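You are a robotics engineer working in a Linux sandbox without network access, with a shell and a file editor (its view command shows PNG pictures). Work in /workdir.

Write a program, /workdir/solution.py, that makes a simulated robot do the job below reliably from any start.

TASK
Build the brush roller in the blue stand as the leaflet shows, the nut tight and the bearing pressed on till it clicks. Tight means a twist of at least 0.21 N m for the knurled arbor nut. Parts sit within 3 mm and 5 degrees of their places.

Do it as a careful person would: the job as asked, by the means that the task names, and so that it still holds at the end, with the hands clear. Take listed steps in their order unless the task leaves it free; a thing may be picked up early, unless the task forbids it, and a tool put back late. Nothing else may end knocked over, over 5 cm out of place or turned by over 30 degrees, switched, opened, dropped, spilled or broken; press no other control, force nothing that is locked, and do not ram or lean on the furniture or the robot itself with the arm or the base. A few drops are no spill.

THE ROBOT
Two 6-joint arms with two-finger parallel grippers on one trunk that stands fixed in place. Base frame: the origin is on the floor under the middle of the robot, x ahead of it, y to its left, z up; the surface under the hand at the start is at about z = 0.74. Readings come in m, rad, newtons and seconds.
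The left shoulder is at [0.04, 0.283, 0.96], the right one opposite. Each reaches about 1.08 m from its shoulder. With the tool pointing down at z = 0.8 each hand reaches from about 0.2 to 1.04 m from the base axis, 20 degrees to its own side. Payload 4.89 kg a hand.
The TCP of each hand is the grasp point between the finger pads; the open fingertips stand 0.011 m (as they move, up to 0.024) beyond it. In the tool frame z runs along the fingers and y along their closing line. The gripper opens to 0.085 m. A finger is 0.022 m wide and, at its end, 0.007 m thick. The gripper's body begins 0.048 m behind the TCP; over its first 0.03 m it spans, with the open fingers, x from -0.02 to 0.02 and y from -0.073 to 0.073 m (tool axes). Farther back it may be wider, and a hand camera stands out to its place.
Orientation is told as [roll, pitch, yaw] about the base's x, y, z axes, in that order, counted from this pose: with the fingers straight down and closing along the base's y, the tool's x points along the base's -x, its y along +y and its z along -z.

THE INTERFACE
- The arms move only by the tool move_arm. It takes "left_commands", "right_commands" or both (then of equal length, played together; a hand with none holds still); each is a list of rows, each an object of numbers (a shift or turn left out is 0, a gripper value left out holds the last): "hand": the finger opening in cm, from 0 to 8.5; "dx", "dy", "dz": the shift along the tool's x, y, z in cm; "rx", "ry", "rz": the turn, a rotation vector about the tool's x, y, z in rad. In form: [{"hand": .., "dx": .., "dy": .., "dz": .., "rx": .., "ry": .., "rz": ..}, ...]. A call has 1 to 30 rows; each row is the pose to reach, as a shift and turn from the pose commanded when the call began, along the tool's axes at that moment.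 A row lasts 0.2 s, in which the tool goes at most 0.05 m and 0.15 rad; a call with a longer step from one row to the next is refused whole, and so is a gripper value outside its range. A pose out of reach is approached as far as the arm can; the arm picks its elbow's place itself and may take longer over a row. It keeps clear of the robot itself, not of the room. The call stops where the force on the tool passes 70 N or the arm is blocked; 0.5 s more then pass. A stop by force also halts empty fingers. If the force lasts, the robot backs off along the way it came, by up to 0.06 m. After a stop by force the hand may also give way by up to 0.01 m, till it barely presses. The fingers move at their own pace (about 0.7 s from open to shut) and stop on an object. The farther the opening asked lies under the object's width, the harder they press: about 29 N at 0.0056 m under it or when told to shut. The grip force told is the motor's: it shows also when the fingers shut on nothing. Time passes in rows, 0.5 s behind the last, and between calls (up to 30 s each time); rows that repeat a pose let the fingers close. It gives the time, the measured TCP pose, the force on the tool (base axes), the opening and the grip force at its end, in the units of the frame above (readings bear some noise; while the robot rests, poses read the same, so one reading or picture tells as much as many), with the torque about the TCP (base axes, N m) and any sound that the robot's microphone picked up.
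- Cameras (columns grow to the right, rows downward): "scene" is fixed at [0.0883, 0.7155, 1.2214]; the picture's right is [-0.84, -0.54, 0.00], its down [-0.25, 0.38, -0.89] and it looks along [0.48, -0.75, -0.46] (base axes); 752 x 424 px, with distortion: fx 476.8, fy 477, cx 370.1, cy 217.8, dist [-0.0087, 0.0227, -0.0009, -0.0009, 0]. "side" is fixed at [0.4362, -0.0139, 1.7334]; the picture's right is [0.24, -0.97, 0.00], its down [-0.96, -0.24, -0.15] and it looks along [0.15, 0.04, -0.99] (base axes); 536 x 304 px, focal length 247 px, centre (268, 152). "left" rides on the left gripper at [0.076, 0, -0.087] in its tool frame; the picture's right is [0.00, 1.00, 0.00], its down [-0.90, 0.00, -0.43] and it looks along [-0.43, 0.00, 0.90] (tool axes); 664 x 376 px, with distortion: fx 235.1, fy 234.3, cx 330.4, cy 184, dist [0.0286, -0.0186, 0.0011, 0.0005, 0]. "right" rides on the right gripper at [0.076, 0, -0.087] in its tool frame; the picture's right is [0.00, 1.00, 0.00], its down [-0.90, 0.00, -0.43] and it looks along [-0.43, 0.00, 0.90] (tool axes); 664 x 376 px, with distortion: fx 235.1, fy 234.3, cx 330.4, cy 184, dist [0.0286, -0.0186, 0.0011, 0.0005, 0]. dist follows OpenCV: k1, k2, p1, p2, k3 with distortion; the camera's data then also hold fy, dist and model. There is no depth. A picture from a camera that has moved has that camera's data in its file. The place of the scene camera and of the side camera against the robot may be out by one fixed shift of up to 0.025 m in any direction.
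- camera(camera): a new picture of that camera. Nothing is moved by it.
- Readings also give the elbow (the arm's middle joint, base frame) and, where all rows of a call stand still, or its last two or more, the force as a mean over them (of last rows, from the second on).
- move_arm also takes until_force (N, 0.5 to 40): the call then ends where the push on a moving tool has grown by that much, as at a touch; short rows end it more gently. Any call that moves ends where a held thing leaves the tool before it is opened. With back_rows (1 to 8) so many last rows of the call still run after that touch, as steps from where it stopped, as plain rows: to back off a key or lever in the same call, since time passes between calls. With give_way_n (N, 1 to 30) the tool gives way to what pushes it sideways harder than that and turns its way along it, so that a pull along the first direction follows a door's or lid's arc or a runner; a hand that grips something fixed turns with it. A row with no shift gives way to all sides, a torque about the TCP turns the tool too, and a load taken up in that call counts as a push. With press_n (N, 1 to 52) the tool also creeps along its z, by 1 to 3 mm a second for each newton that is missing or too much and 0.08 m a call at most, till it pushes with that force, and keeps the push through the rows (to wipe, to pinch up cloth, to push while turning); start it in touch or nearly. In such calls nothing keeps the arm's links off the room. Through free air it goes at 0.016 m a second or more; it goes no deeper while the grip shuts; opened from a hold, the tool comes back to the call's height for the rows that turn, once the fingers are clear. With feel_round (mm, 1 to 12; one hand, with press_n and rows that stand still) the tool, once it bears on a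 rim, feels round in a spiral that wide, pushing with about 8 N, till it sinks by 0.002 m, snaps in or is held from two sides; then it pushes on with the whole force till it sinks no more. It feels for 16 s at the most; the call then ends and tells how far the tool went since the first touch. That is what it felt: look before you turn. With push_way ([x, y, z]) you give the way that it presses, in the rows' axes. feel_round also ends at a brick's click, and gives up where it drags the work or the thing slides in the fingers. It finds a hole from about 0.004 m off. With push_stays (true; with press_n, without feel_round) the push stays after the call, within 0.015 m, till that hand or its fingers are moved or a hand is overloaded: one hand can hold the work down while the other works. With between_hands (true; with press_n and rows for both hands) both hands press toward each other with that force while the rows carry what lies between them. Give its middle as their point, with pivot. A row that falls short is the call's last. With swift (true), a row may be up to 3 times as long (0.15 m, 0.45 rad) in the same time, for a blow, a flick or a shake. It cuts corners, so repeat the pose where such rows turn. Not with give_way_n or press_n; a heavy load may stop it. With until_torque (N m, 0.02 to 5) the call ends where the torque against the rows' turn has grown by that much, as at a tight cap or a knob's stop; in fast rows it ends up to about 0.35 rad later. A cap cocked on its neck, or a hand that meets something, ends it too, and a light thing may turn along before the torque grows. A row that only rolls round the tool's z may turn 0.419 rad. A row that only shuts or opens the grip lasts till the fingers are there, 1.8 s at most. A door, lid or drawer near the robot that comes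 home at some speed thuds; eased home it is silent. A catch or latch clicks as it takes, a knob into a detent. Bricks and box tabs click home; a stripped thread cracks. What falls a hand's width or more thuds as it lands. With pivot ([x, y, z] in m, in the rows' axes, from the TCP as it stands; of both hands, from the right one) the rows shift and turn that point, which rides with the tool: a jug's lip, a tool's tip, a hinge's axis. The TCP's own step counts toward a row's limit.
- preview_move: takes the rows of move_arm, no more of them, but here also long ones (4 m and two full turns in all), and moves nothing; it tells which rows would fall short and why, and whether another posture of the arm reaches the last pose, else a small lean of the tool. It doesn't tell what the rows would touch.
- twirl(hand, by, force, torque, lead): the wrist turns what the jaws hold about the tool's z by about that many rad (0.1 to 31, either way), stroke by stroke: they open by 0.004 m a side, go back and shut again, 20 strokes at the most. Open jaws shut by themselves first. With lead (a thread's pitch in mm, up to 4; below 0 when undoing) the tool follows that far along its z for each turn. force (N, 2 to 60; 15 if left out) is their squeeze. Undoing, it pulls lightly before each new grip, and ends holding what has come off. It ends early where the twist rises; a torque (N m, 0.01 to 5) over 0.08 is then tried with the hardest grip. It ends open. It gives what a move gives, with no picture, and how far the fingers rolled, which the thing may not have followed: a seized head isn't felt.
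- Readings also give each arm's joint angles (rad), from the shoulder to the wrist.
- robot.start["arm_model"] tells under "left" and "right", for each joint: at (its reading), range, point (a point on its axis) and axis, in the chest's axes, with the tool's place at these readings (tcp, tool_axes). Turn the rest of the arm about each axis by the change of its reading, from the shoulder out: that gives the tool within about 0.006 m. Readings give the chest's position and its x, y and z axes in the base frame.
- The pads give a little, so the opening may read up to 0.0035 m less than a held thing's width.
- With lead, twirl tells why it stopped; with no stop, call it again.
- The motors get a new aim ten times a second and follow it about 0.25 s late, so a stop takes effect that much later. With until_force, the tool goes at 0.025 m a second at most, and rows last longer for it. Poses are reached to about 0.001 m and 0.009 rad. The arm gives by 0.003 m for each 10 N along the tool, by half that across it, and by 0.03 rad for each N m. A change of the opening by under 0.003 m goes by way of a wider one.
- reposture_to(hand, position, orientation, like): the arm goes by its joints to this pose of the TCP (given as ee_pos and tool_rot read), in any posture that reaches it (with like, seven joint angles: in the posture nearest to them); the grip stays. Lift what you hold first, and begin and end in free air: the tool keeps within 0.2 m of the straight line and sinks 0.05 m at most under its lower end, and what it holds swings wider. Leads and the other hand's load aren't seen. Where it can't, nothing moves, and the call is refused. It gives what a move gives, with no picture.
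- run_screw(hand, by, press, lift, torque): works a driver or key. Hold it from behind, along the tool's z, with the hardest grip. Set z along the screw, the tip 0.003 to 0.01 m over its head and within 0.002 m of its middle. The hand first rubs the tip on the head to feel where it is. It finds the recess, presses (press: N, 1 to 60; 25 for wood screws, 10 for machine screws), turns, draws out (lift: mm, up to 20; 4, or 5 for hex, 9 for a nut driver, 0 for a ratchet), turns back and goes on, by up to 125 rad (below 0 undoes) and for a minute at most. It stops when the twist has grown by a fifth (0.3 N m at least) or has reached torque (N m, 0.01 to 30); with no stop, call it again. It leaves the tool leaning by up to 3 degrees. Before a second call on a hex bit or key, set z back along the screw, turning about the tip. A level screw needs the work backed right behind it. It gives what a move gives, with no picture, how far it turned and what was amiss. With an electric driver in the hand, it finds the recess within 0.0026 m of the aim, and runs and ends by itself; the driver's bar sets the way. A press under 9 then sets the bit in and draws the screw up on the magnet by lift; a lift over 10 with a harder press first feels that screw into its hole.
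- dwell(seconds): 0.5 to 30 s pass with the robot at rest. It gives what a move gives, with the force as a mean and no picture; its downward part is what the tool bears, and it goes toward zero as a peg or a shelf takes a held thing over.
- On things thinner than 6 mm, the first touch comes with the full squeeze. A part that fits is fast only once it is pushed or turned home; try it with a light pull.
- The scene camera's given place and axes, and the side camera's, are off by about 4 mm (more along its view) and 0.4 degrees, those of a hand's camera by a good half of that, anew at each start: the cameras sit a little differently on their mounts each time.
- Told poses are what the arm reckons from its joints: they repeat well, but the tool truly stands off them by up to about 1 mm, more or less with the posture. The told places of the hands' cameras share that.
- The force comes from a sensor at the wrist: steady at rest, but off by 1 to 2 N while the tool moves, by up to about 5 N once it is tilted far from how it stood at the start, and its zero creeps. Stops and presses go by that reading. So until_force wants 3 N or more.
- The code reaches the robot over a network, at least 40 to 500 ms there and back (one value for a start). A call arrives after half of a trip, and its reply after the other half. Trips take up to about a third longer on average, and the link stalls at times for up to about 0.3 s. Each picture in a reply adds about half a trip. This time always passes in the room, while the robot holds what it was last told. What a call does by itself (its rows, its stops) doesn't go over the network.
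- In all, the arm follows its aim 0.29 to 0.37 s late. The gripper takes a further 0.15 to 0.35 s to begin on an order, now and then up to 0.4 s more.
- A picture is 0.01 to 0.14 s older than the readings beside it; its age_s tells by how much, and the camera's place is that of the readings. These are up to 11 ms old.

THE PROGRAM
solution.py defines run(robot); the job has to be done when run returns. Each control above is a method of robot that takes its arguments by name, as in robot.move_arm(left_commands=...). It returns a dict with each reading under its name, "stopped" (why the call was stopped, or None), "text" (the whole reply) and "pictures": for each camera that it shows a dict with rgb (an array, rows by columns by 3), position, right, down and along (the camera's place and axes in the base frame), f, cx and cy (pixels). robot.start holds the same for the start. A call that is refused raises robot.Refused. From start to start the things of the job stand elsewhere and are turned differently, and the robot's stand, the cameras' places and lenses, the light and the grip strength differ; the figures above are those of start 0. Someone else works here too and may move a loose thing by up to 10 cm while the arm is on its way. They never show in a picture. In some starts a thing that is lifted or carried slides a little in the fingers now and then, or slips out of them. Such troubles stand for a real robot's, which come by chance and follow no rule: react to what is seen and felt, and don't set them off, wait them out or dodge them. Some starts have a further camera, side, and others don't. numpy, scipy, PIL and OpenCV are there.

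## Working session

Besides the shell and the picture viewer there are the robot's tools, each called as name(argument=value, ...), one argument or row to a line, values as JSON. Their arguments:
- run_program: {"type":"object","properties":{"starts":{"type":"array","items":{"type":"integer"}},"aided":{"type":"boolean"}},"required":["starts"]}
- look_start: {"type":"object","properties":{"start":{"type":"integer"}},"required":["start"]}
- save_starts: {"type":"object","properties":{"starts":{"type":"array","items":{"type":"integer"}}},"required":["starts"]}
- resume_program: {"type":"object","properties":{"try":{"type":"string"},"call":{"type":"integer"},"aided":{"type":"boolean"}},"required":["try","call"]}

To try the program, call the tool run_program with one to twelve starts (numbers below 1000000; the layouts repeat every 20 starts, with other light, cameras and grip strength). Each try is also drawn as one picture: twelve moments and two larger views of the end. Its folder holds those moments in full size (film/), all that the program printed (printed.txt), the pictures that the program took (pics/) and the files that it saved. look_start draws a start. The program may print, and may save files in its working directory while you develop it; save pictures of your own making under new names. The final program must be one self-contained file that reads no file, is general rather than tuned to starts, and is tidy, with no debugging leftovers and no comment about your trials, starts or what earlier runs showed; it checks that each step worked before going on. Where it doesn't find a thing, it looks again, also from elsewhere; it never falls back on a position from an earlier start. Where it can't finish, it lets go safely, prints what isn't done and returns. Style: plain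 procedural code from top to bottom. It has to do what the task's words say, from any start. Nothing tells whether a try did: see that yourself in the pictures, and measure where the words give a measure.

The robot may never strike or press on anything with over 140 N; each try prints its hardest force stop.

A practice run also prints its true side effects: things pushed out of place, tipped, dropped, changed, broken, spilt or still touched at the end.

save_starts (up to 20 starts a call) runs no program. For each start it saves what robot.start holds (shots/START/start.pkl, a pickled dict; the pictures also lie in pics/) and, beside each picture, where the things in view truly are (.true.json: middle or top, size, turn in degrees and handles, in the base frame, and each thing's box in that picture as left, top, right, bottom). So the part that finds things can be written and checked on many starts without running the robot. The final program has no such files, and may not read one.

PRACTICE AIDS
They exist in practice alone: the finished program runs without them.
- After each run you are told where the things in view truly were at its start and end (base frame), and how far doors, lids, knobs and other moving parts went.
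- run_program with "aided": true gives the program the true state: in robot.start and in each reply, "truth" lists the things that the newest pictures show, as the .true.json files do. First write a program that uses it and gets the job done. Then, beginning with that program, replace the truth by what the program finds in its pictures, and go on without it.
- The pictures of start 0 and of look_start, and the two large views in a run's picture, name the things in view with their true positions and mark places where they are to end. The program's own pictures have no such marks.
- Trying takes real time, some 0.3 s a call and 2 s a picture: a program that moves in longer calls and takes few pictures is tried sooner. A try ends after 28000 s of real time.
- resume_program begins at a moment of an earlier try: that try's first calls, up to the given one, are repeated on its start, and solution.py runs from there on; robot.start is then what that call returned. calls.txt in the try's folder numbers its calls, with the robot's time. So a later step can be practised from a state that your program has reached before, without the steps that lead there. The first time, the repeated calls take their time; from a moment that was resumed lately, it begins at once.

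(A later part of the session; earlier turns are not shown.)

run_program(
  starts=[72,79,81,60,61,64,68,69,70,71,73,74],
  aided=true,
)

```text
start 72: the program ran to its end; ended at 1588 s after 743 calls; force stops 0; side effects: roller nut on the floor; picture: runs/032_start72/film.png
truly, at the start (base frame, m): arbor middle [0.72, 0.11, 0.839], turned -78.0 degrees; arbor flange middle [0.565, 0.184, 0.745], turned 164.0 degrees; steel wheel brush middle [0.696, -0.313, 0.75], turned -97.0 degrees; spacer ring middle [0.841, 0.041, 0.745], turned 70.0 degrees; brass wheel brush middle [0.796, -0.141, 0.75], turned -98.0 degrees; spacer ring middle [0.715, 0.295, 0.745], turned -86.0 degrees; nylon wheel brush middle [0.501, -0.381, 0.75], turned 74.0 degrees; arbor flange middle [0.797, 0.183, 0.745], turned 131.0 degrees; knurled arbor nut middle [0.86, -0.335, 0.747], turned 75.0 degrees; ball bearing middle [0.504, -0.125, 0.745], turned 169.0 degrees
truly, at the end (base frame, m): arbor middle [0.65, -0.05, 0.849], turned -90.0 degrees; arbor flange middle [0.65, -0.049, 0.803], turned 172.0 degrees; steel wheel brush middle [0.65, -0.049, 0.819], turned -97.0 degrees; spacer ring middle [0.65, -0.05, 0.835], turned 75.0 degrees; brass wheel brush middle [0.65, -0.049, 0.851], turned -146.0 degrees; spacer ring middle [0.65, -0.049, 0.867], turned -85.0 degrees; nylon wheel brush middle [0.65, -0.049, 0.883], turned 83.0 degrees; arbor flange middle [0.65, -0.049, 0.899], turned -166.0 degrees; knurled arbor nut middle [-2.331, -0.144, 0.017], turned 175.0 degrees; ball bearing middle [0.504, -0.125, 0.745], turned 169.0 degrees
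Stopped: the nut could not be picked up. Not done: nut, bearing.
sim time 1587.4

start 79: the program ran to its end; ended at 1037 s after 518 calls; force stops 0; side effects: none; picture: runs/032_start79/film.png
truly, at the start (base frame, m): arbor middle [0.67, 0.31, 0.839], turned -78.0 degrees; arbor flange middle [0.498, 0.48, 0.745], turned -168.0 degrees; steel wheel brush middle [0.75, -0.063, 0.75], turned 99.0 degrees; spacer ring middle [0.658, 0.4, 0.745], turned 58.0 degrees; brass wheel brush middle [0.462, -0.224, 0.75], turned 92.0 degrees; spacer ring middle [0.603, 0.52, 0.745], turned -78.0 degrees; nylon wheel brush middle [0.754, 0.156, 0.75], turned 131.0 degrees; arbor flange middle [0.512, 0.214, 0.745], turned 82.0 degrees; knurled arbor nut middle [0.556, -0.307, 0.747], turned 31.0 degrees; ball bearing middle [0.594, 0.017, 0.745], turned 38.0 degrees; supply carton middle [1.025, -0.36, 0.79], turned -94.0 degrees
truly, at the end (base frame, m): arbor middle [0.6, 0.15, 0.849], turned -88.0 degrees; arbor flange middle [0.6, 0.151, 0.803], turned -165.0 degrees; steel wheel brush middle [0.6, 0.151, 0.819], turned 99.0 degrees; spacer ring middle [0.6, 0.15, 0.835], turned 93.0 degrees; brass wheel brush middle [0.6, 0.151, 0.851], turned 91.0 degrees; spacer ring middle [0.6, 0.15, 0.867], turned -84.0 degrees; nylon wheel brush middle [0.6, 0.15, 0.882], turned 96.0 degrees; arbor flange middle [0.6, 0.15, 0.898], turned 12.0 degrees; knurled arbor nut middle [0.6, 0.15, 0.911], turned 5.0 degrees; ball bearing middle [0.6, 0.15, 0.927], turned -165.0 degrees
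The brush roller is built.
sim time 1036.6

start 81: the program ran to its end; ended at 870 s after 409 calls; force stops 0; side effects: none; picture: runs/032_start81/film.png
truly, at the start (base frame, m): arbor middle [0.72, 0.26, 0.839], turned -78.0 degrees; arbor flange middle [0.743, 0.405, 0.745], turned -168.0 degrees; steel wheel brush middle [0.799, 0.131, 0.75], turned -57.0 degrees; spacer ring middle [0.586, 0.242, 0.745], turned -49.0 degrees; brass wheel brush middle [0.537, -0.182, 0.75], turned 35.0 degrees; spacer ring middle [0.759, 0.207, 0.745], turned 90.0 degrees; nylon wheel brush middle [0.717, -0.243, 0.75], turned 152.0 degrees; arbor flange middle [0.491, 0.193, 0.745], turned -28.0 degrees; knurled arbor nut middle [0.688, -0.082, 0.747], turned 77.0 degrees; ball bearing middle [0.617, 0.011, 0.745], turned 93.0 degrees
truly, at the end (base frame, m): arbor middle [0.65, 0.1, 0.849], turned -90.0 degrees; arbor flange middle [0.65, 0.1, 0.803], turned -166.0 degrees; steel wheel brush middle [0.65, 0.1, 0.819], turned -38.0 degrees; spacer ring middle [0.65, 0.1, 0.867], turned -58.0 degrees; brass wheel brush middle [0.65, 0.1, 0.851], turned 28.0 degrees; spacer ring middle [0.65, 0.1, 0.835], turned 123.0 degrees; nylon wheel brush middle [0.65, 0.1, 0.882], turned 148.0 degrees; arbor flange middle [0.65, 0.1, 0.898], turned -35.0 degrees; knurled arbor nut middle [0.65, 0.1, 0.911], turned 23.0 degrees; ball bearing middle [0.65, 0.1, 0.927], turned -83.0 degrees
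The brush roller is built.
sim time 869.2

start 60: the program ran to its end; ended at 728 s after 385 calls; force stops 0; side effects: none; picture: runs/032_start60/film.png
truly, at the start (base frame, m): arbor middle [0.67, 0.21, 0.839], turned -78.0 degrees; arbor flange middle [0.587, 0.321, 0.745], turned 175.0 degrees; steel wheel brush middle [0.459, -0.085, 0.75], turned -46.0 degrees; spacer ring middle [0.551, 0.213, 0.745], turned 32.0 degrees; brass wheel brush middle [0.736, 0.058, 0.75], turned 14.0 degrees; spacer ring middle [0.657, 0.39, 0.745], turned 173.0 degrees; nylon wheel brush middle [0.614, -0.145, 0.75], turned 33.0 degrees; arbor flange middle [0.488, 0.407, 0.745], turned -37.0 degrees; knurled arbor nut middle [0.566, -0.219, 0.747], turned -105.0 degrees; ball bearing middle [0.689, -0.024, 0.745], turned -164.0 degrees; leaflet middle [0.958, 0.1, 0.873], turned -86.0 degrees
truly, at the end (base frame, m): arbor middle [0.6, 0.05, 0.849], turned -89.0 degrees; arbor flange middle [0.6, 0.05, 0.803], turned 174.0 degrees; steel wheel brush middle [0.6, 0.05, 0.819], turned -52.0 degrees; spacer ring middle [0.6, 0.05, 0.835], turned 37.0 degrees; brass wheel brush middle [0.6, 0.05, 0.851], turned 56.0 degrees; spacer ring middle [0.6, 0.05, 0.867], turned 168.0 degrees; nylon wheel brush middle [0.6, 0.05, 0.882], turned 27.0 degrees; arbor flange middle [0.6, 0.05, 0.898], turned -42.0 degrees; knurled arbor nut middle [0.6, 0.05, 0.911], turned 104.0 degrees; ball bearing middle [0.6, 0.05, 0.927], turned 149.0 degrees
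The brush roller is built.
sim time 728.2

start 61: the program ran to its end; ended at 1131 s after 534 calls; force stops 0; side effects: none; picture: runs/032_start61/film.png
truly, at the start (base frame, m): arbor middle [0.72, 0.26, 0.839], turned -78.0 degrees; arbor flange middle [0.743, 0.405, 0.745], turned -168.0 degrees; steel wheel brush middle [0.799, 0.131, 0.75], turned -57.0 degrees; spacer ring middle [0.586, 0.242, 0.745], turned -49.0 degrees; brass wheel brush middle [0.537, -0.182, 0.75], turned 35.0 degrees; spacer ring middle [0.759, 0.207, 0.745], turned 90.0 degrees; nylon wheel brush middle [0.717, -0.243, 0.75], turned 152.0 degrees; arbor flange middle [0.491, 0.193, 0.745], turned -28.0 degrees; knurled arbor nut middle [0.688, -0.082, 0.747], turned 77.0 degrees; ball bearing middle [0.617, 0.011, 0.745], turned 93.0 degrees
truly, at the end (base frame, m): arbor middle [0.65, 0.1, 0.849], turned -89.0 degrees; arbor flange middle [0.65, 0.1, 0.898], turned 43.0 degrees; steel wheel brush middle [0.65, 0.1, 0.819], turned -54.0 degrees; spacer ring middle [0.65, 0.1, 0.835], turned -38.0 degrees; brass wheel brush middle [0.65, 0.1, 0.851], turned 33.0 degrees; spacer ring middle [0.65, 0.1, 0.867], turned 136.0 degrees; nylon wheel brush middle [0.65, 0.1, 0.882], turned 64.0 degrees; arbor flange middle [0.65, 0.1, 0.803], turned -25.0 degrees; knurled arbor nut middle [0.65, 0.1, 0.911], turned -155.0 degrees; ball bearing middle [0.65, 0.1, 0.927], turned 38.0 degrees
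The brush roller is built.
sim time 1131.1

start 64: the program ran to its end; ended at 1097 s after 563 calls; force stops 0; side effects: none; picture: runs/032_start64/film.png
truly, at the start (base frame, m): arbor middle [0.72, 0.16, 0.839], turned -78.0 degrees; arbor flange middle [0.78, -0.051, 0.745], turned 32.0 degrees; steel wheel brush middle [0.658, -0.093, 0.75], turned -68.0 degrees; spacer ring middle [0.698, 0.316, 0.745], turned 164.0 degrees; brass wheel brush middle [0.528, -0.037, 0.75], turned -59.0 degrees; spacer ring middle [0.655, 0.391, 0.745], turned -105.0 degrees; nylon wheel brush middle [0.725, -0.35, 0.75], turned 140.0 degrees; arbor flange middle [0.82, 0.109, 0.745], turned -73.0 degrees; knurled arbor nut middle [0.729, -0.202, 0.747], turned -171.0 degrees; ball bearing middle [0.489, -0.239, 0.745], turned -101.0 degrees
truly, at the end (base frame, m): arbor middle [0.65, 0.0, 0.849], turned -90.0 degrees; arbor flange middle [0.65, 0.0, 0.898], turned 13.0 degrees; steel wheel brush middle [0.65, 0.0, 0.819], turned -163.0 degrees; spacer ring middle [0.65, 0.0, 0.835], turned 164.0 degrees; brass wheel brush middle [0.65, 0.0, 0.851], turned -100.0 degrees; spacer ring middle [0.65, 0.001, 0.867], turned -116.0 degrees; nylon wheel brush middle [0.65, 0.0, 0.882], turned 126.0 degrees; arbor flange middle [0.65, 0.0, 0.803], turned -83.0 degrees; knurled arbor nut middle [0.65, 0.0, 0.911], turned 50.0 degrees; ball bearing middle [0.65, 0.0, 0.927], turned 143.0 degrees
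The brush roller is built.
sim time 1097.2

start 68: the program ran to its end; ended at 819 s after 414 calls; force stops 0; side effects: none; picture: runs/032_start68/film.png
truly, at the start (base frame, m): arbor middle [0.67, 0.21, 0.839], turned -78.0 degrees; arbor flange middle [0.728, -0.026, 0.745], turned -40.0 degrees; steel wheel brush middle [0.477, -0.034, 0.75], turned 136.0 degrees; spacer ring middle [0.645, 0.421, 0.745], turned 30.0 degrees; brass wheel brush middle [0.642, -0.182, 0.75], turned -22.0 degrees; spacer ring middle [0.806, 0.061, 0.745], turned 55.0 degrees; nylon wheel brush middle [0.397, -0.177, 0.75], turned -94.0 degrees; arbor flange middle [0.519, 0.258, 0.745], turned 51.0 degrees; knurled arbor nut middle [0.727, -0.194, 0.747], turned -63.0 degrees; ball bearing middle [0.621, -0.088, 0.745], turned -69.0 degrees; leaflet middle [0.976, 0.084, 0.873], turned -97.0 degrees; supply carton middle [1.025, -0.46, 0.79], turned -94.0 degrees
truly, at the end (base frame, m): arbor middle [0.6, 0.05, 0.849], turned -90.0 degrees; arbor flange middle [0.6, 0.05, 0.803], turned -42.0 degrees; steel wheel brush middle [0.6, 0.05, 0.819], turned 138.0 degrees; spacer ring middle [0.6, 0.05, 0.867], turned 91.0 degrees; brass wheel brush middle [0.6, 0.05, 0.851], turned -38.0 degrees; spacer ring middle [0.6, 0.05, 0.835], turned 46.0 degrees; nylon wheel brush middle [0.6, 0.05, 0.882], turned -101.0 degrees; arbor flange middle [0.6, 0.05, 0.898], turned 41.0 degrees; knurled arbor nut middle [0.6, 0.05, 0.911], turned -41.0 degrees; ball bearing middle [0.6, 0.05, 0.927], turned -147.0 degrees
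The brush roller is built.
sim time 818.7

start 69: the program ran to its end; ended at 1013 s after 487 calls; force stops 0; side effects: none; picture: runs/032_start69/film.png
truly, at the start (base frame, m): arbor middle [0.72, 0.21, 0.839], turned -78.0 degrees; arbor flange middle [0.627, 0.292, 0.745], turned 161.0 degrees; steel wheel brush middle [0.54, -0.266, 0.75], turned 65.0 degrees; spacer ring middle [0.818, 0.056, 0.745], turned -158.0 degrees; brass wheel brush middle [0.498, 0.09, 0.75], turned 120.0 degrees; spacer ring middle [0.584, 0.226, 0.745], turned 75.0 degrees; nylon wheel brush middle [0.793, -0.113, 0.75], turned -86.0 degrees; arbor flange middle [0.866, 0.338, 0.745], turned 128.0 degrees; knurled arbor nut middle [0.647, -0.178, 0.747], turned 124.0 degrees; ball bearing middle [0.726, -0.034, 0.745], turned -156.0 degrees
truly, at the end (base frame, m): arbor middle [0.65, 0.05, 0.849], turned -89.0 degrees; arbor flange middle [0.65, 0.05, 0.803], turned 151.0 degrees; steel wheel brush middle [0.65, 0.05, 0.819], turned 55.0 degrees; spacer ring middle [0.65, 0.05, 0.835], turned 2.0 degrees; brass wheel brush middle [0.65, 0.05, 0.851], turned 118.0 degrees; spacer ring middle [0.65, 0.05, 0.867], turned 67.0 degrees; nylon wheel brush middle [0.65, 0.05, 0.882], turned -97.0 degrees; arbor flange middle [0.65, 0.05, 0.898], turned 125.0 degrees; knurled arbor nut middle [0.65, 0.05, 0.911], turned 73.0 degrees; ball bearing middle [0.65, 0.05, 0.927], turned 155.0 degrees
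The brush roller is built.
sim time 1013.3

start 70: the program ran to its end; ended at 917 s after 493 calls; force stops 0; side effects: none; picture: runs/032_start70/film.png
truly, at the start (base frame, m): arbor middle [0.72, 0.11, 0.839], turned -78.0 degrees; arbor flange middle [0.536, 0.104, 0.745], turned 42.0 degrees; steel wheel brush middle [0.783, -0.197, 0.75], turned -136.0 degrees; spacer ring middle [0.75, 0.258, 0.745], turned 159.0 degrees; brass wheel brush middle [0.612, -0.184, 0.75], turned 96.0 degrees; spacer ring middle [0.522, 0.01, 0.745], turned 135.0 degrees; nylon wheel brush middle [0.565, -0.278, 0.75], turned -6.0 degrees; arbor flange middle [0.762, -0.027, 0.745], turned -159.0 degrees; knurled arbor nut middle [0.649, -0.262, 0.747], turned -92.0 degrees; ball bearing middle [0.703, -0.37, 0.745], turned 19.0 degrees
truly, at the end (base frame, m): arbor middle [0.65, -0.05, 0.849], turned -91.0 degrees; arbor flange middle [0.65, -0.05, 0.803], turned 42.0 degrees; steel wheel brush middle [0.65, -0.05, 0.819], turned -144.0 degrees; spacer ring middle [0.65, -0.05, 0.867], turned 143.0 degrees; brass wheel brush middle [0.65, -0.05, 0.851], turned 91.0 degrees; spacer ring middle [0.65, -0.05, 0.835], turned 124.0 degrees; nylon wheel brush middle [0.65, -0.05, 0.882], turned -23.0 degrees; arbor flange middle [0.65, -0.05, 0.898], turned -133.0 degrees; knurled arbor nut middle [0.65, -0.05, 0.911], turned 108.0 degrees; ball bearing middle [0.65, -0.05, 0.927], turned -75.0 degrees
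The brush roller is built.
sim time 916.9

start 71: the program ran to its end; ended at 1031 s after 499 calls; force stops 0; side effects: none; picture: runs/032_start71/film.png
truly, at the start (base frame, m): arbor middle [0.67, 0.16, 0.839], turned -78.0 degrees; arbor flange middle [0.704, -0.033, 0.745], turned -84.0 degrees; steel wheel brush middle [0.41, -0.038, 0.75], turned 46.0 degrees; spacer ring middle [0.556, 0.124, 0.745], turned 99.0 degrees; brass wheel brush middle [0.507, -0.039, 0.75], turned 117.0 degrees; spacer ring middle [0.481, 0.129, 0.745], turned -107.0 degrees; nylon wheel brush middle [0.558, -0.362, 0.75], turned 109.0 degrees; arbor flange middle [0.714, 0.062, 0.745], turned 58.0 degrees; knurled arbor nut middle [0.653, -0.177, 0.747], turned -53.0 degrees; ball bearing middle [0.505, -0.239, 0.745], turned 123.0 degrees; leaflet middle [0.894, 0.013, 0.873], turned -87.0 degrees
truly, at the end (base frame, m): arbor middle [0.6, 0.0, 0.849], turned -90.0 degrees; arbor flange middle [0.6, 0.0, 0.803], turned -104.0 degrees; steel wheel brush middle [0.6, 0.0, 0.819], turned 46.0 degrees; spacer ring middle [0.6, 0.0, 0.835], turned 109.0 degrees; brass wheel brush middle [0.6, 0.0, 0.851], turned 121.0 degrees; spacer ring middle [0.6, 0.0, 0.867], turned -105.0 degrees; nylon wheel brush middle [0.6, 0.0, 0.883], turned 106.0 degrees; arbor flange middle [0.6, 0.0, 0.899], turned 76.0 degrees; knurled arbor nut middle [0.659, 0.18, 0.761], turned 25.0 degrees; ball bearing middle [0.505, -0.239, 0.745], turned 123.0 degrees
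Stopped: the nut could not be picked up. Not done: nut, bearing.
sim time 1031.0

start 73: the program ran to its end; ended at 1071 s after 439 calls; force stops 0; side effects: none; picture: runs/032_start73/film.png
truly, at the start (base frame, m): arbor middle [0.72, 0.26, 0.839], turned -78.0 degrees; arbor flange middle [0.501, 0.236, 0.745], turned -13.0 degrees; steel wheel brush middle [0.839, -0.059, 0.75], turned 136.0 degrees; spacer ring middle [0.571, 0.088, 0.745], turned -179.0 degrees; brass wheel brush middle [0.728, -0.057, 0.75], turned -156.0 degrees; spacer ring middle [0.674, 0.499, 0.745], turned 168.0 degrees; nylon wheel brush middle [0.699, -0.223, 0.75], turned 144.0 degrees; arbor flange middle [0.605, 0.319, 0.745], turned -55.0 degrees; knurled arbor nut middle [0.808, 0.091, 0.747], turned -57.0 degrees; ball bearing middle [0.613, 0.003, 0.745], turned -101.0 degrees
truly, at the end (base frame, m): arbor middle [0.646, 0.168, 0.782], turned 179.0 degrees; arbor flange middle [0.501, 0.236, 0.745], turned -13.0 degrees; steel wheel brush middle [0.839, -0.059, 0.75], turned 136.0 degrees; spacer ring middle [0.569, 0.087, 0.745], turned -178.0 degrees; brass wheel brush middle [0.728, -0.057, 0.75], turned -156.0 degrees; spacer ring middle [0.674, 0.499, 0.745], turned 168.0 degrees; nylon wheel brush middle [0.699, -0.223, 0.75], turned 144.0 degrees; arbor flange middle [0.605, 0.319, 0.745], turned -55.0 degrees; knurled arbor nut middle [0.808, 0.091, 0.747], turned -57.0 degrees; ball bearing middle [0.614, 0.003, 0.745], turned -101.0 degrees
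Stopped: the arbor got away and was not found. Not done: arbor, flange, steel brush, spacer, brass brush, spacer, nylon brush, flange, nut, bearing.
sim time 1070.4

start 74: the program ran to its end; ended at 890 s after 483 calls; force stops 0; side effects: none; picture: runs/032_start74/film.png
truly, at the start (base frame, m): arbor middle [0.72, 0.26, 0.839], turned -78.0 degrees; arbor flange middle [0.541, 0.128, 0.745], turned -121.0 degrees; steel wheel brush middle [0.805, 0.134, 0.75], turned 41.0 degrees; spacer ring middle [0.572, 0.222, 0.745], turned -76.0 degrees; brass wheel brush middle [0.547, -0.01, 0.75], turned 78.0 degrees; spacer ring middle [0.733, 0.184, 0.745], turned -17.0 degrees; nylon wheel brush middle [0.592, -0.209, 0.75], turned -92.0 degrees; arbor flange middle [0.628, 0.429, 0.745], turned -35.0 degrees; knurled arbor nut middle [0.769, -0.309, 0.747], turned 35.0 degrees; ball bearing middle [0.83, -0.079, 0.745], turned 55.0 degrees
truly, at the end (base frame, m): arbor middle [0.65, 0.1, 0.849], turned -90.0 degrees; arbor flange middle [0.65, 0.1, 0.803], turned -114.0 degrees; steel wheel brush middle [0.65, 0.1, 0.819], turned 30.0 degrees; spacer ring middle [0.65, 0.1, 0.867], turned -87.0 degrees; brass wheel brush middle [0.65, 0.1, 0.851], turned 69.0 degrees; spacer ring middle [0.65, 0.1, 0.835], turned 98.0 degrees; nylon wheel brush middle [0.65, 0.1, 0.882], turned -129.0 degrees; arbor flange middle [0.65, 0.1, 0.898], turned -48.0 degrees; knurled arbor nut middle [0.65, 0.1, 0.911], turned 41.0 degrees; ball bearing middle [0.65, 0.1, 0.927], turned 42.0 degrees
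The brush roller is built.
sim time 890.2
```

```bash
cd /workdir && grep -n "TRUTH.*arbor \[\|thud\|find_.*arbor\|pick_up\|grip_arbor\|seat_arbor\|sink_arbor\|set_down" runs/032_start73/log.txt | cut -c1-260 | head -60; echo; grep -n "DROP\|TRUTH.*nut\|thud\|lay_flat\|roomiest\|find_askew\|rescue\|grip_part.*nut" runs/032_start72/log.txt | cut -c1-230 | head -40; echo;  grep -n "DROP\|TRUTH.*nut\|thud\|lay_flat\|roomiest\|find_askew\|rescue\|grip_part.*nut" runs/032_start71/log.txt | cut -c1-230 | head -60
```

```text
6:   3.8           TRUTH arbor [0.72, 0.26, 0.839] yaw -78.0 tilt 0 [0.748, 0.93]
70:  62.0    grip_arbor (left [720.  258.3 748. ])
86:  87.3    grip_arbor -> True
87:  87.3    seat_arbor (left)
91:  92.8           TRUTH arbor [0.711, 0.104, 0.869] yaw -78.0 tilt 4 [0.777, 0.961]
95:  92.8      sink_arbor (left ([ -2.4   1.1 139.1] R[179.9  -0.1 179.9]) [649.4  99.4 740. ])
119: 133.5      sink_arbor -> False
123: 139.0           TRUTH arbor [0.729, 0.1, 0.868] yaw -79.0 tilt 17 [0.776, 0.96]
127: 139.0      sink_arbor (left ([ -7.4   2.  142.4] R[179.9  -0.1 179.9]) [649.5  99.5 740. ])
150: 177.8      sink_arbor -> True
156: 183.7           TRUTH arbor [0.484, 0.009, 0.751] yaw -1.0 tilt 93 [0.727, 0.776]
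161: 183.7    seat_arbor -> False
162: 183.7    set_down (left)
165: 187.9    find_arbor (left)
177: 198.0      find_standing_arbor ((. . . .) [ 649.8   99.8 1080.1]) -> None
178: 198.0      find_lying_arbor ((. . . .) <arr>) -> None
191: 229.6      find_standing_arbor ((. . . .) [ 649.8   99.8 1080.1]) -> None
192: 229.6      find_lying_arbor ((. . . .) <arr>) -> ([768. 740. 751.] 0)
209: 254.8      find_standing_arbor ((. . . .) [768. 740. 751.]) -> None
210: 254.8      find_lying_arbor ((. . . .) <arr>) -> None
223: 283.9      find_standing_arbor ((. . . .) [ 649.8   99.8 1080.1]) -> None
224: 283.9      find_lying_arbor ((. . . .) <arr>) -> ([484.  10. 751.] 1.48)
241: 316.2      find_standing_arbor ((. . . .) [484.  10. 751.]) -> None
242: 316.2      find_lying_arbor ((. . . .) <arr>) -> ([484.   8. 751.] 1.52)
247: 316.2    find_arbor -> ([484.   8. 751.] 1.52)
248: 316.2    pick_up_lying (left [484.   8. 751.] 1.52)
256: 346.8    set_down (left)
260: 352.6    find_arbor (left)
267: 362.2             TRUTH arbor [0.448, 0.018, 0.751] yaw 178.0 tilt 93 [0.729, 0.773]
276: 372.2      find_standing_arbor ((. . . .) [ 485.2   27.  1080. ]) -> None
277: 372.2      find_lying_arbor ((. . . .) <arr>) -> ([450.  16. 751.] 1.36)
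294: 405.4      find_standing_arbor ((. . . .) [450.  16. 751.]) -> None
295: 405.4      find_lying_arbor ((. . . .) <arr>) -> ([448.  16. 751.] 1.4)
300: 405.4    find_arbor -> ([448.  16. 751.] 1.4)
301: 405.4    pick_up_lying (left [448.  16. 751.] 1.4)
309: 437.4    set_down (left)
321: 470.6    find_arbor (left)
326: 475.8             TRUTH arbor [0.566, 0.458, 0.751] yaw 14.0 tilt 93 [0.732, 0.77]
334: 482.3      find_standing_arbor ((. . . .) [ 485.4  450.  1080.1]) -> None
335: 482.3      find_lying_arbor ((. . . .) <arr>) -> ([568. 458. 751.] 0.08)
350: 508.4      find_standing_arbor ((. . . .) [568. 458. 751.]) -> None
351: 508.4      find_lying_arbor ((. . . .) <arr>) -> ([564. 456. 751.] 0.04)
356: 508.4    find_arbor -> ([564. 456. 751.] 0.04)
357: 508.4    pick_up_lying (left [564. 456. 751.] 0.04)
366: 540.6    set_down (left)
371: 551.8      #231 move_ l [ 485.7  450.2 1084.9] [-178.8   87.2 -178.9] F [-1.1  1.4 -0.5] Tz 0.3 w 0.0 20.2  heard: thud | stopped in row 14 (left hand): the held thing left the tool; the commanded pose is now the measured one
379: 573.9    find_arbor (left)
384: 579.0             TRUTH arbor [0.385, 0.421, 0.751] yaw -97.0 tilt 93 [0.731, 0.772]
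392: 585.7      find_standing_arbor ((. . . .) [ 486.4  450.4 1080. ]) -> None
393: 585.7      find_lying_arbor ((. . . .) <arr>) -> ([386. 420. 751.] 3.36)
408: 610.0      find_standing_arbor ((. . . .) [386. 420. 751.]) -> None
409: 610.0      find_lying_arbor ((. . . .) <arr>) -> ([386. 420. 751.] 3.36)
414: 610.0    find_arbor -> ([386. 420. 751.] 3.36)
415: 610.0    pick_up_lying (left [386. 420. 751.] 3.36)
423: 640.9    set_down (left)
435: 671.7    find_arbor (left)
440: 677.8             TRUTH arbor [0.466, 0.45, 0.831] yaw -13.0 tilt 0 [0.74, 0.922]
448: 685.3      find_standing_arbor ((. . . .) [ 484.8  450.3 1080.2]) -> ([465.8 448.7 742.7] None)
463: 707.4      find_standing_arbor ((. . . .) [465.8 448.7 742.7]) -> ([465.6 449.6 742.2] None)
468: 707.4    find_arbor -> ([465.6 449.6 742.2] None)

14:   4.8           TRUTH knurled arbor nut [0.86, -0.335, 0.747] yaw 75.0 tilt 0 [0.74, 0.754]
141: 135.0      DROP flange plate [600.8 -22.5 890. ] stand [649.6 -49.7 740. ] R[0. 0. 0.] holder [717.9 110.3 748. ]
142: 136.8      #76 move_ l [600.7 -22.4 890.3] [ 0.   0.1 -5.1] F [-0.2 -0.3 -0.1] Tz 0.0 w 52.4 0.0  heard: thud
324: 287.2      DROP brass brush holder [720.7  97.1 820. ] stand [650.2 -49.7 740. ] R[0. 0. 0.] holder [717.9 110.3 748. ]
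573: 505.8      rescue (flange ([604. -22. 752.] [674.   0. 752.] [602. -48. 752.] [616.   0. 752.] [ 670. -102.  752.] [690. -86. 752.]) 1.5)
586: 530.0        find_askew ((. . .) flange) -> (2.545 [601.6 -22.  758.4] [ 38.  117.1 992.4])
599: 556.5        find_askew ((. . .) flange) -> (0.65 [676.    8.1 766.1] [   0.   980.1 -198.7])
612: 582.5        find_askew ((. . . .) flange) -> (1.38 [606.  -64.  744.1] [996.8   0.  -79.9])
625: 611.6        find_askew ((. . .) flange) -> (0.8936 [622.    8.1 766.1] [   0.   980.1 -198.7])
637: 632.8        find_askew ((. . .) flange) -> (0.6489 [ 672.  -107.2  768.6] [  0.  980.1 198.7])
648: 650.5        find_askew ((. . .) flange) -> (0.552 [697.4 -80.  771. ] [ 992.8    0.  -119.7])
649: 650.5        lay_flat (flange [601.6 -22.  758.4] [ 38.  117.1 992.4])
651: 661.6          roomiest_grip (flange [601.6 -22.  758.4]) -> ([598.4 -18.3 774.2] R[-180.    17.2  130.4] 0.005575)
670: 716.1        lay_flat -> True
722: 752.5        grip_part (right nut[ 859.  -335.3  754. ]0.7)
730: 757.9               TRUTH knurled arbor nut [0.796, -0.375, 0.747] yaw 82.0 tilt 0 [0.74, 0.754]
741: 767.3        grip_part (right nut[ 794.7 -374.7  754. ]0.7)
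752: 777.0          #377 move_ r [ 795.  -374.3  985.4] [ 0.2  0.  -1.4] F [0.4 0.5 0.7] Tz -0.01 w 24.3 1.7  heard: thud
763: 781.7           TRUTH knurled arbor nut [0.795, -0.375, 0.747] yaw 56.0 tilt 0 [0.74, 0.754]
770: 786.5        grip_part (right nut[ 794. -375.  754.]0.7)
790: 807.0        DROP nut plate [597.9 -87.3 850. ] stand [650.2 -49.7 740. ] R[0. 0. 0.] holder [717.9 110.3 748. ]
800: 816.2           TRUTH knurled arbor nut [0.562, -0.087, 0.747] yaw 88.0 tilt 180 [0.74, 0.754]
822: 825.4        grip_part (right nut[561.  -86.7 754. ]0.6)
842: 839.8               TRUTH knurled arbor nut [0.696, -0.05, 0.971] yaw 78.0 tilt 180 [0.964, 0.978]
857: 851.0             TRUTH knurled arbor nut [0.651, -0.05, 0.911] yaw 74.0 tilt 180 [0.904, 0.918]
887: 891.3           TRUTH knurled arbor nut [0.5, 0.0, 1.079] yaw 45.0 tilt 90 [1.057, 1.102]
895: 907.9      #446 move_ l [ 472.5  200.4 1071.3] [-41.8 -34.   13.3] F [-1.2  0.8  0.1] Tz 0.0 w 0.0 16.2  heard: thud | stopped in row 10 (left hand): the held thing left the tool; the commanded pose is now the measured one
899: 909.6          #447 move_ l [ 472.3  198.5 1071.5] [-42.7 -34.2  13.8] F [-0.7  0.1  0. ] Tz 0.02 w 14.0 0.1  heard: thud, thud
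906: 915.3             TRUTH knurled arbor nut [-1.918, -0.181, 0.017] yaw 175.0 tilt 90 [-0.006, 0.039]
912: 920.2               TRUTH knurled arbor nut [-2.331, -0.144, 0.017] yaw 175.0 tilt 90 [-0.006, 0.039]
970: 983.9        rescue (nut ([674.   0. 752.] [606. -48. 752.] [734.  82. 752.] [738. 136. 752.] [690. -98. 752.] [ 658. -102.  752.]) 1.5)
983:1007.5          find_askew ((. . .) nut) -> (0.8844 [684.7   2.8 743.7] [   0.   980.1 -198.7])
996:1032.7          find_askew ((. . . .) nut) -> (1.775 [604.7 -58.3 744.5] [ 992.    39.9 -119.7])
1007:1051.2          find_askew ((. . . .) nut) -> (1.667 [723.1  82.1 750.1] [  39.8  986.4 -159.3])
1018:1070.0          find_askew ((. . . .) nut) -> (1.514 [723.6 138.8 751.6] [-39.7 979.3 198.6])
1030:1093.2          find_askew ((. . .) nut) -> (0.7763 [ 681.7 -100.5  741.6] [ 39.7 979.3 198.6])
1041:1109.3          find_askew ((. . .) nut) -> (0.3671 [652.7 -99.9 739.6] [  0.  980.1 198.7])
1042:1109.3          lay_flat (nut [604.7 -58.3 744.5] [ 992.    39.9 -119.7])
1044:1118.9            roomiest_grip (nut [604.7 -58.3 744.5]) -> ([590.7 -58.  756.2] R[180.   34.4 178.8] -0.005861)
1050:1141.2          lay_flat -> False

14:   3.7           TRUTH knurled arbor nut [0.653, -0.177, 0.747] yaw -53.0 tilt 0 [0.74, 0.754]
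452: 360.4        grip_part (right nut[ 651.7 -175.7  754. ]0.5)
470: 380.1        DROP nut holder [659.7 175.  820. ] stand [599.1   0.4 740. ] R[0. 0. 0.] holder [665.2 160.6 748. ]
480: 389.0           TRUTH knurled arbor nut [0.659, 0.18, 0.761] yaw 25.0 tilt 90 [0.741, 0.781]
545: 455.0        rescue (nut ([638. -30. 752.] [686. 136. 752.] [638.  32. 752.] [684. 184. 752.] [554.   4. 752.] [638. -56. 752.]) 1.5)
558: 478.6          find_askew ((. . .) nut) -> (0.8581 [641.4 -43.3 747.8] [ 992.8    0.  -119.7])
569: 494.6          find_askew ((. . . .) nut) -> (1.605 [679.3 136.8 755.6] [  0.  980.1 198.7])
582: 524.4          find_askew ((. . .) nut) -> (0.787 [641.4  45.3 745.8] [ 992.8    0.  -119.7])
593: 540.2          find_askew ((. . . .) nut) -> (1.833 [694.  168.  770.2] [996.8   0.  -79.9])
606: 567.3          find_askew ((. . . .) nut) -> (1.941 [553.4  10.7 743.8] [ 992.8    0.  -119.7])
619: 594.5          find_askew ((. . .) nut) -> (0.7712 [642.1 -44.  750.5] [ 992.8    0.  -119.7])
681: 670.3        rescue (nut ([638. -30. 752.] [686. 136. 752.] [638.  32. 752.] [684. 184. 752.] [638. -56. 752.] [556.   4. 752.]) 1.5)
694: 693.4          find_askew ((. . .) nut) -> (0.8373 [641.4 -43.3 745.8] [ 992.8    0.  -119.7])
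705: 709.0          find_askew ((. . . .) nut) -> (1.497 [694.  152.  767.6] [996.8   0.  -79.9])
718: 737.2          find_askew ((. . .) nut) -> (0.7901 [641.4  45.3 747.8] [ 992.8    0.  -119.7])
729: 752.4          find_askew ((. . . .) nut) -> (1.863 [694.  168.  770.9] [996.8   0.  -79.9])
742: 780.1          find_askew ((. . .) nut) -> (0.7586 [634.  -61.9 771.1] [   0.   980.1 -198.7])
755: 804.6          find_askew ((. . . .) nut) -> (1.859 [554.1  10.4 747.8] [ 992.    39.9 -119.7])
817: 881.6        rescue (nut ([638. -32. 752.] [686. 136. 752.] [638.  34. 752.] [684. 184. 752.] [554.   4. 752.] [640. -58. 752.]) 1.5)
830: 904.7          find_askew ((. . .) nut) -> (0.7367 [641.4 -44.  747.8] [ 992.8    0.  -119.7])
841: 920.7          find_askew ((. . . .) nut) -> (1.554 [693.4 152.  767.6] [996.8   0.  -79.9])
854: 947.9          find_askew ((. . .) nut) -> (0.7935 [641.4  44.7 749.8] [ 992.8    0.  -119.7])
865: 963.2          find_askew ((. . . .) nut) -> (1.809 [693.4 170.  765.6] [996.8   0.  -79.9])
878: 989.7          find_askew ((. . . .) nut) -> (2.007 [554.1  12.  747.2] [ 992.8    0.  -119.7])
891:1018.7          find_askew ((. . .) nut) -> (0.741 [632.5 -52.4 747.3] [118.6 964.2 237.1])
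```

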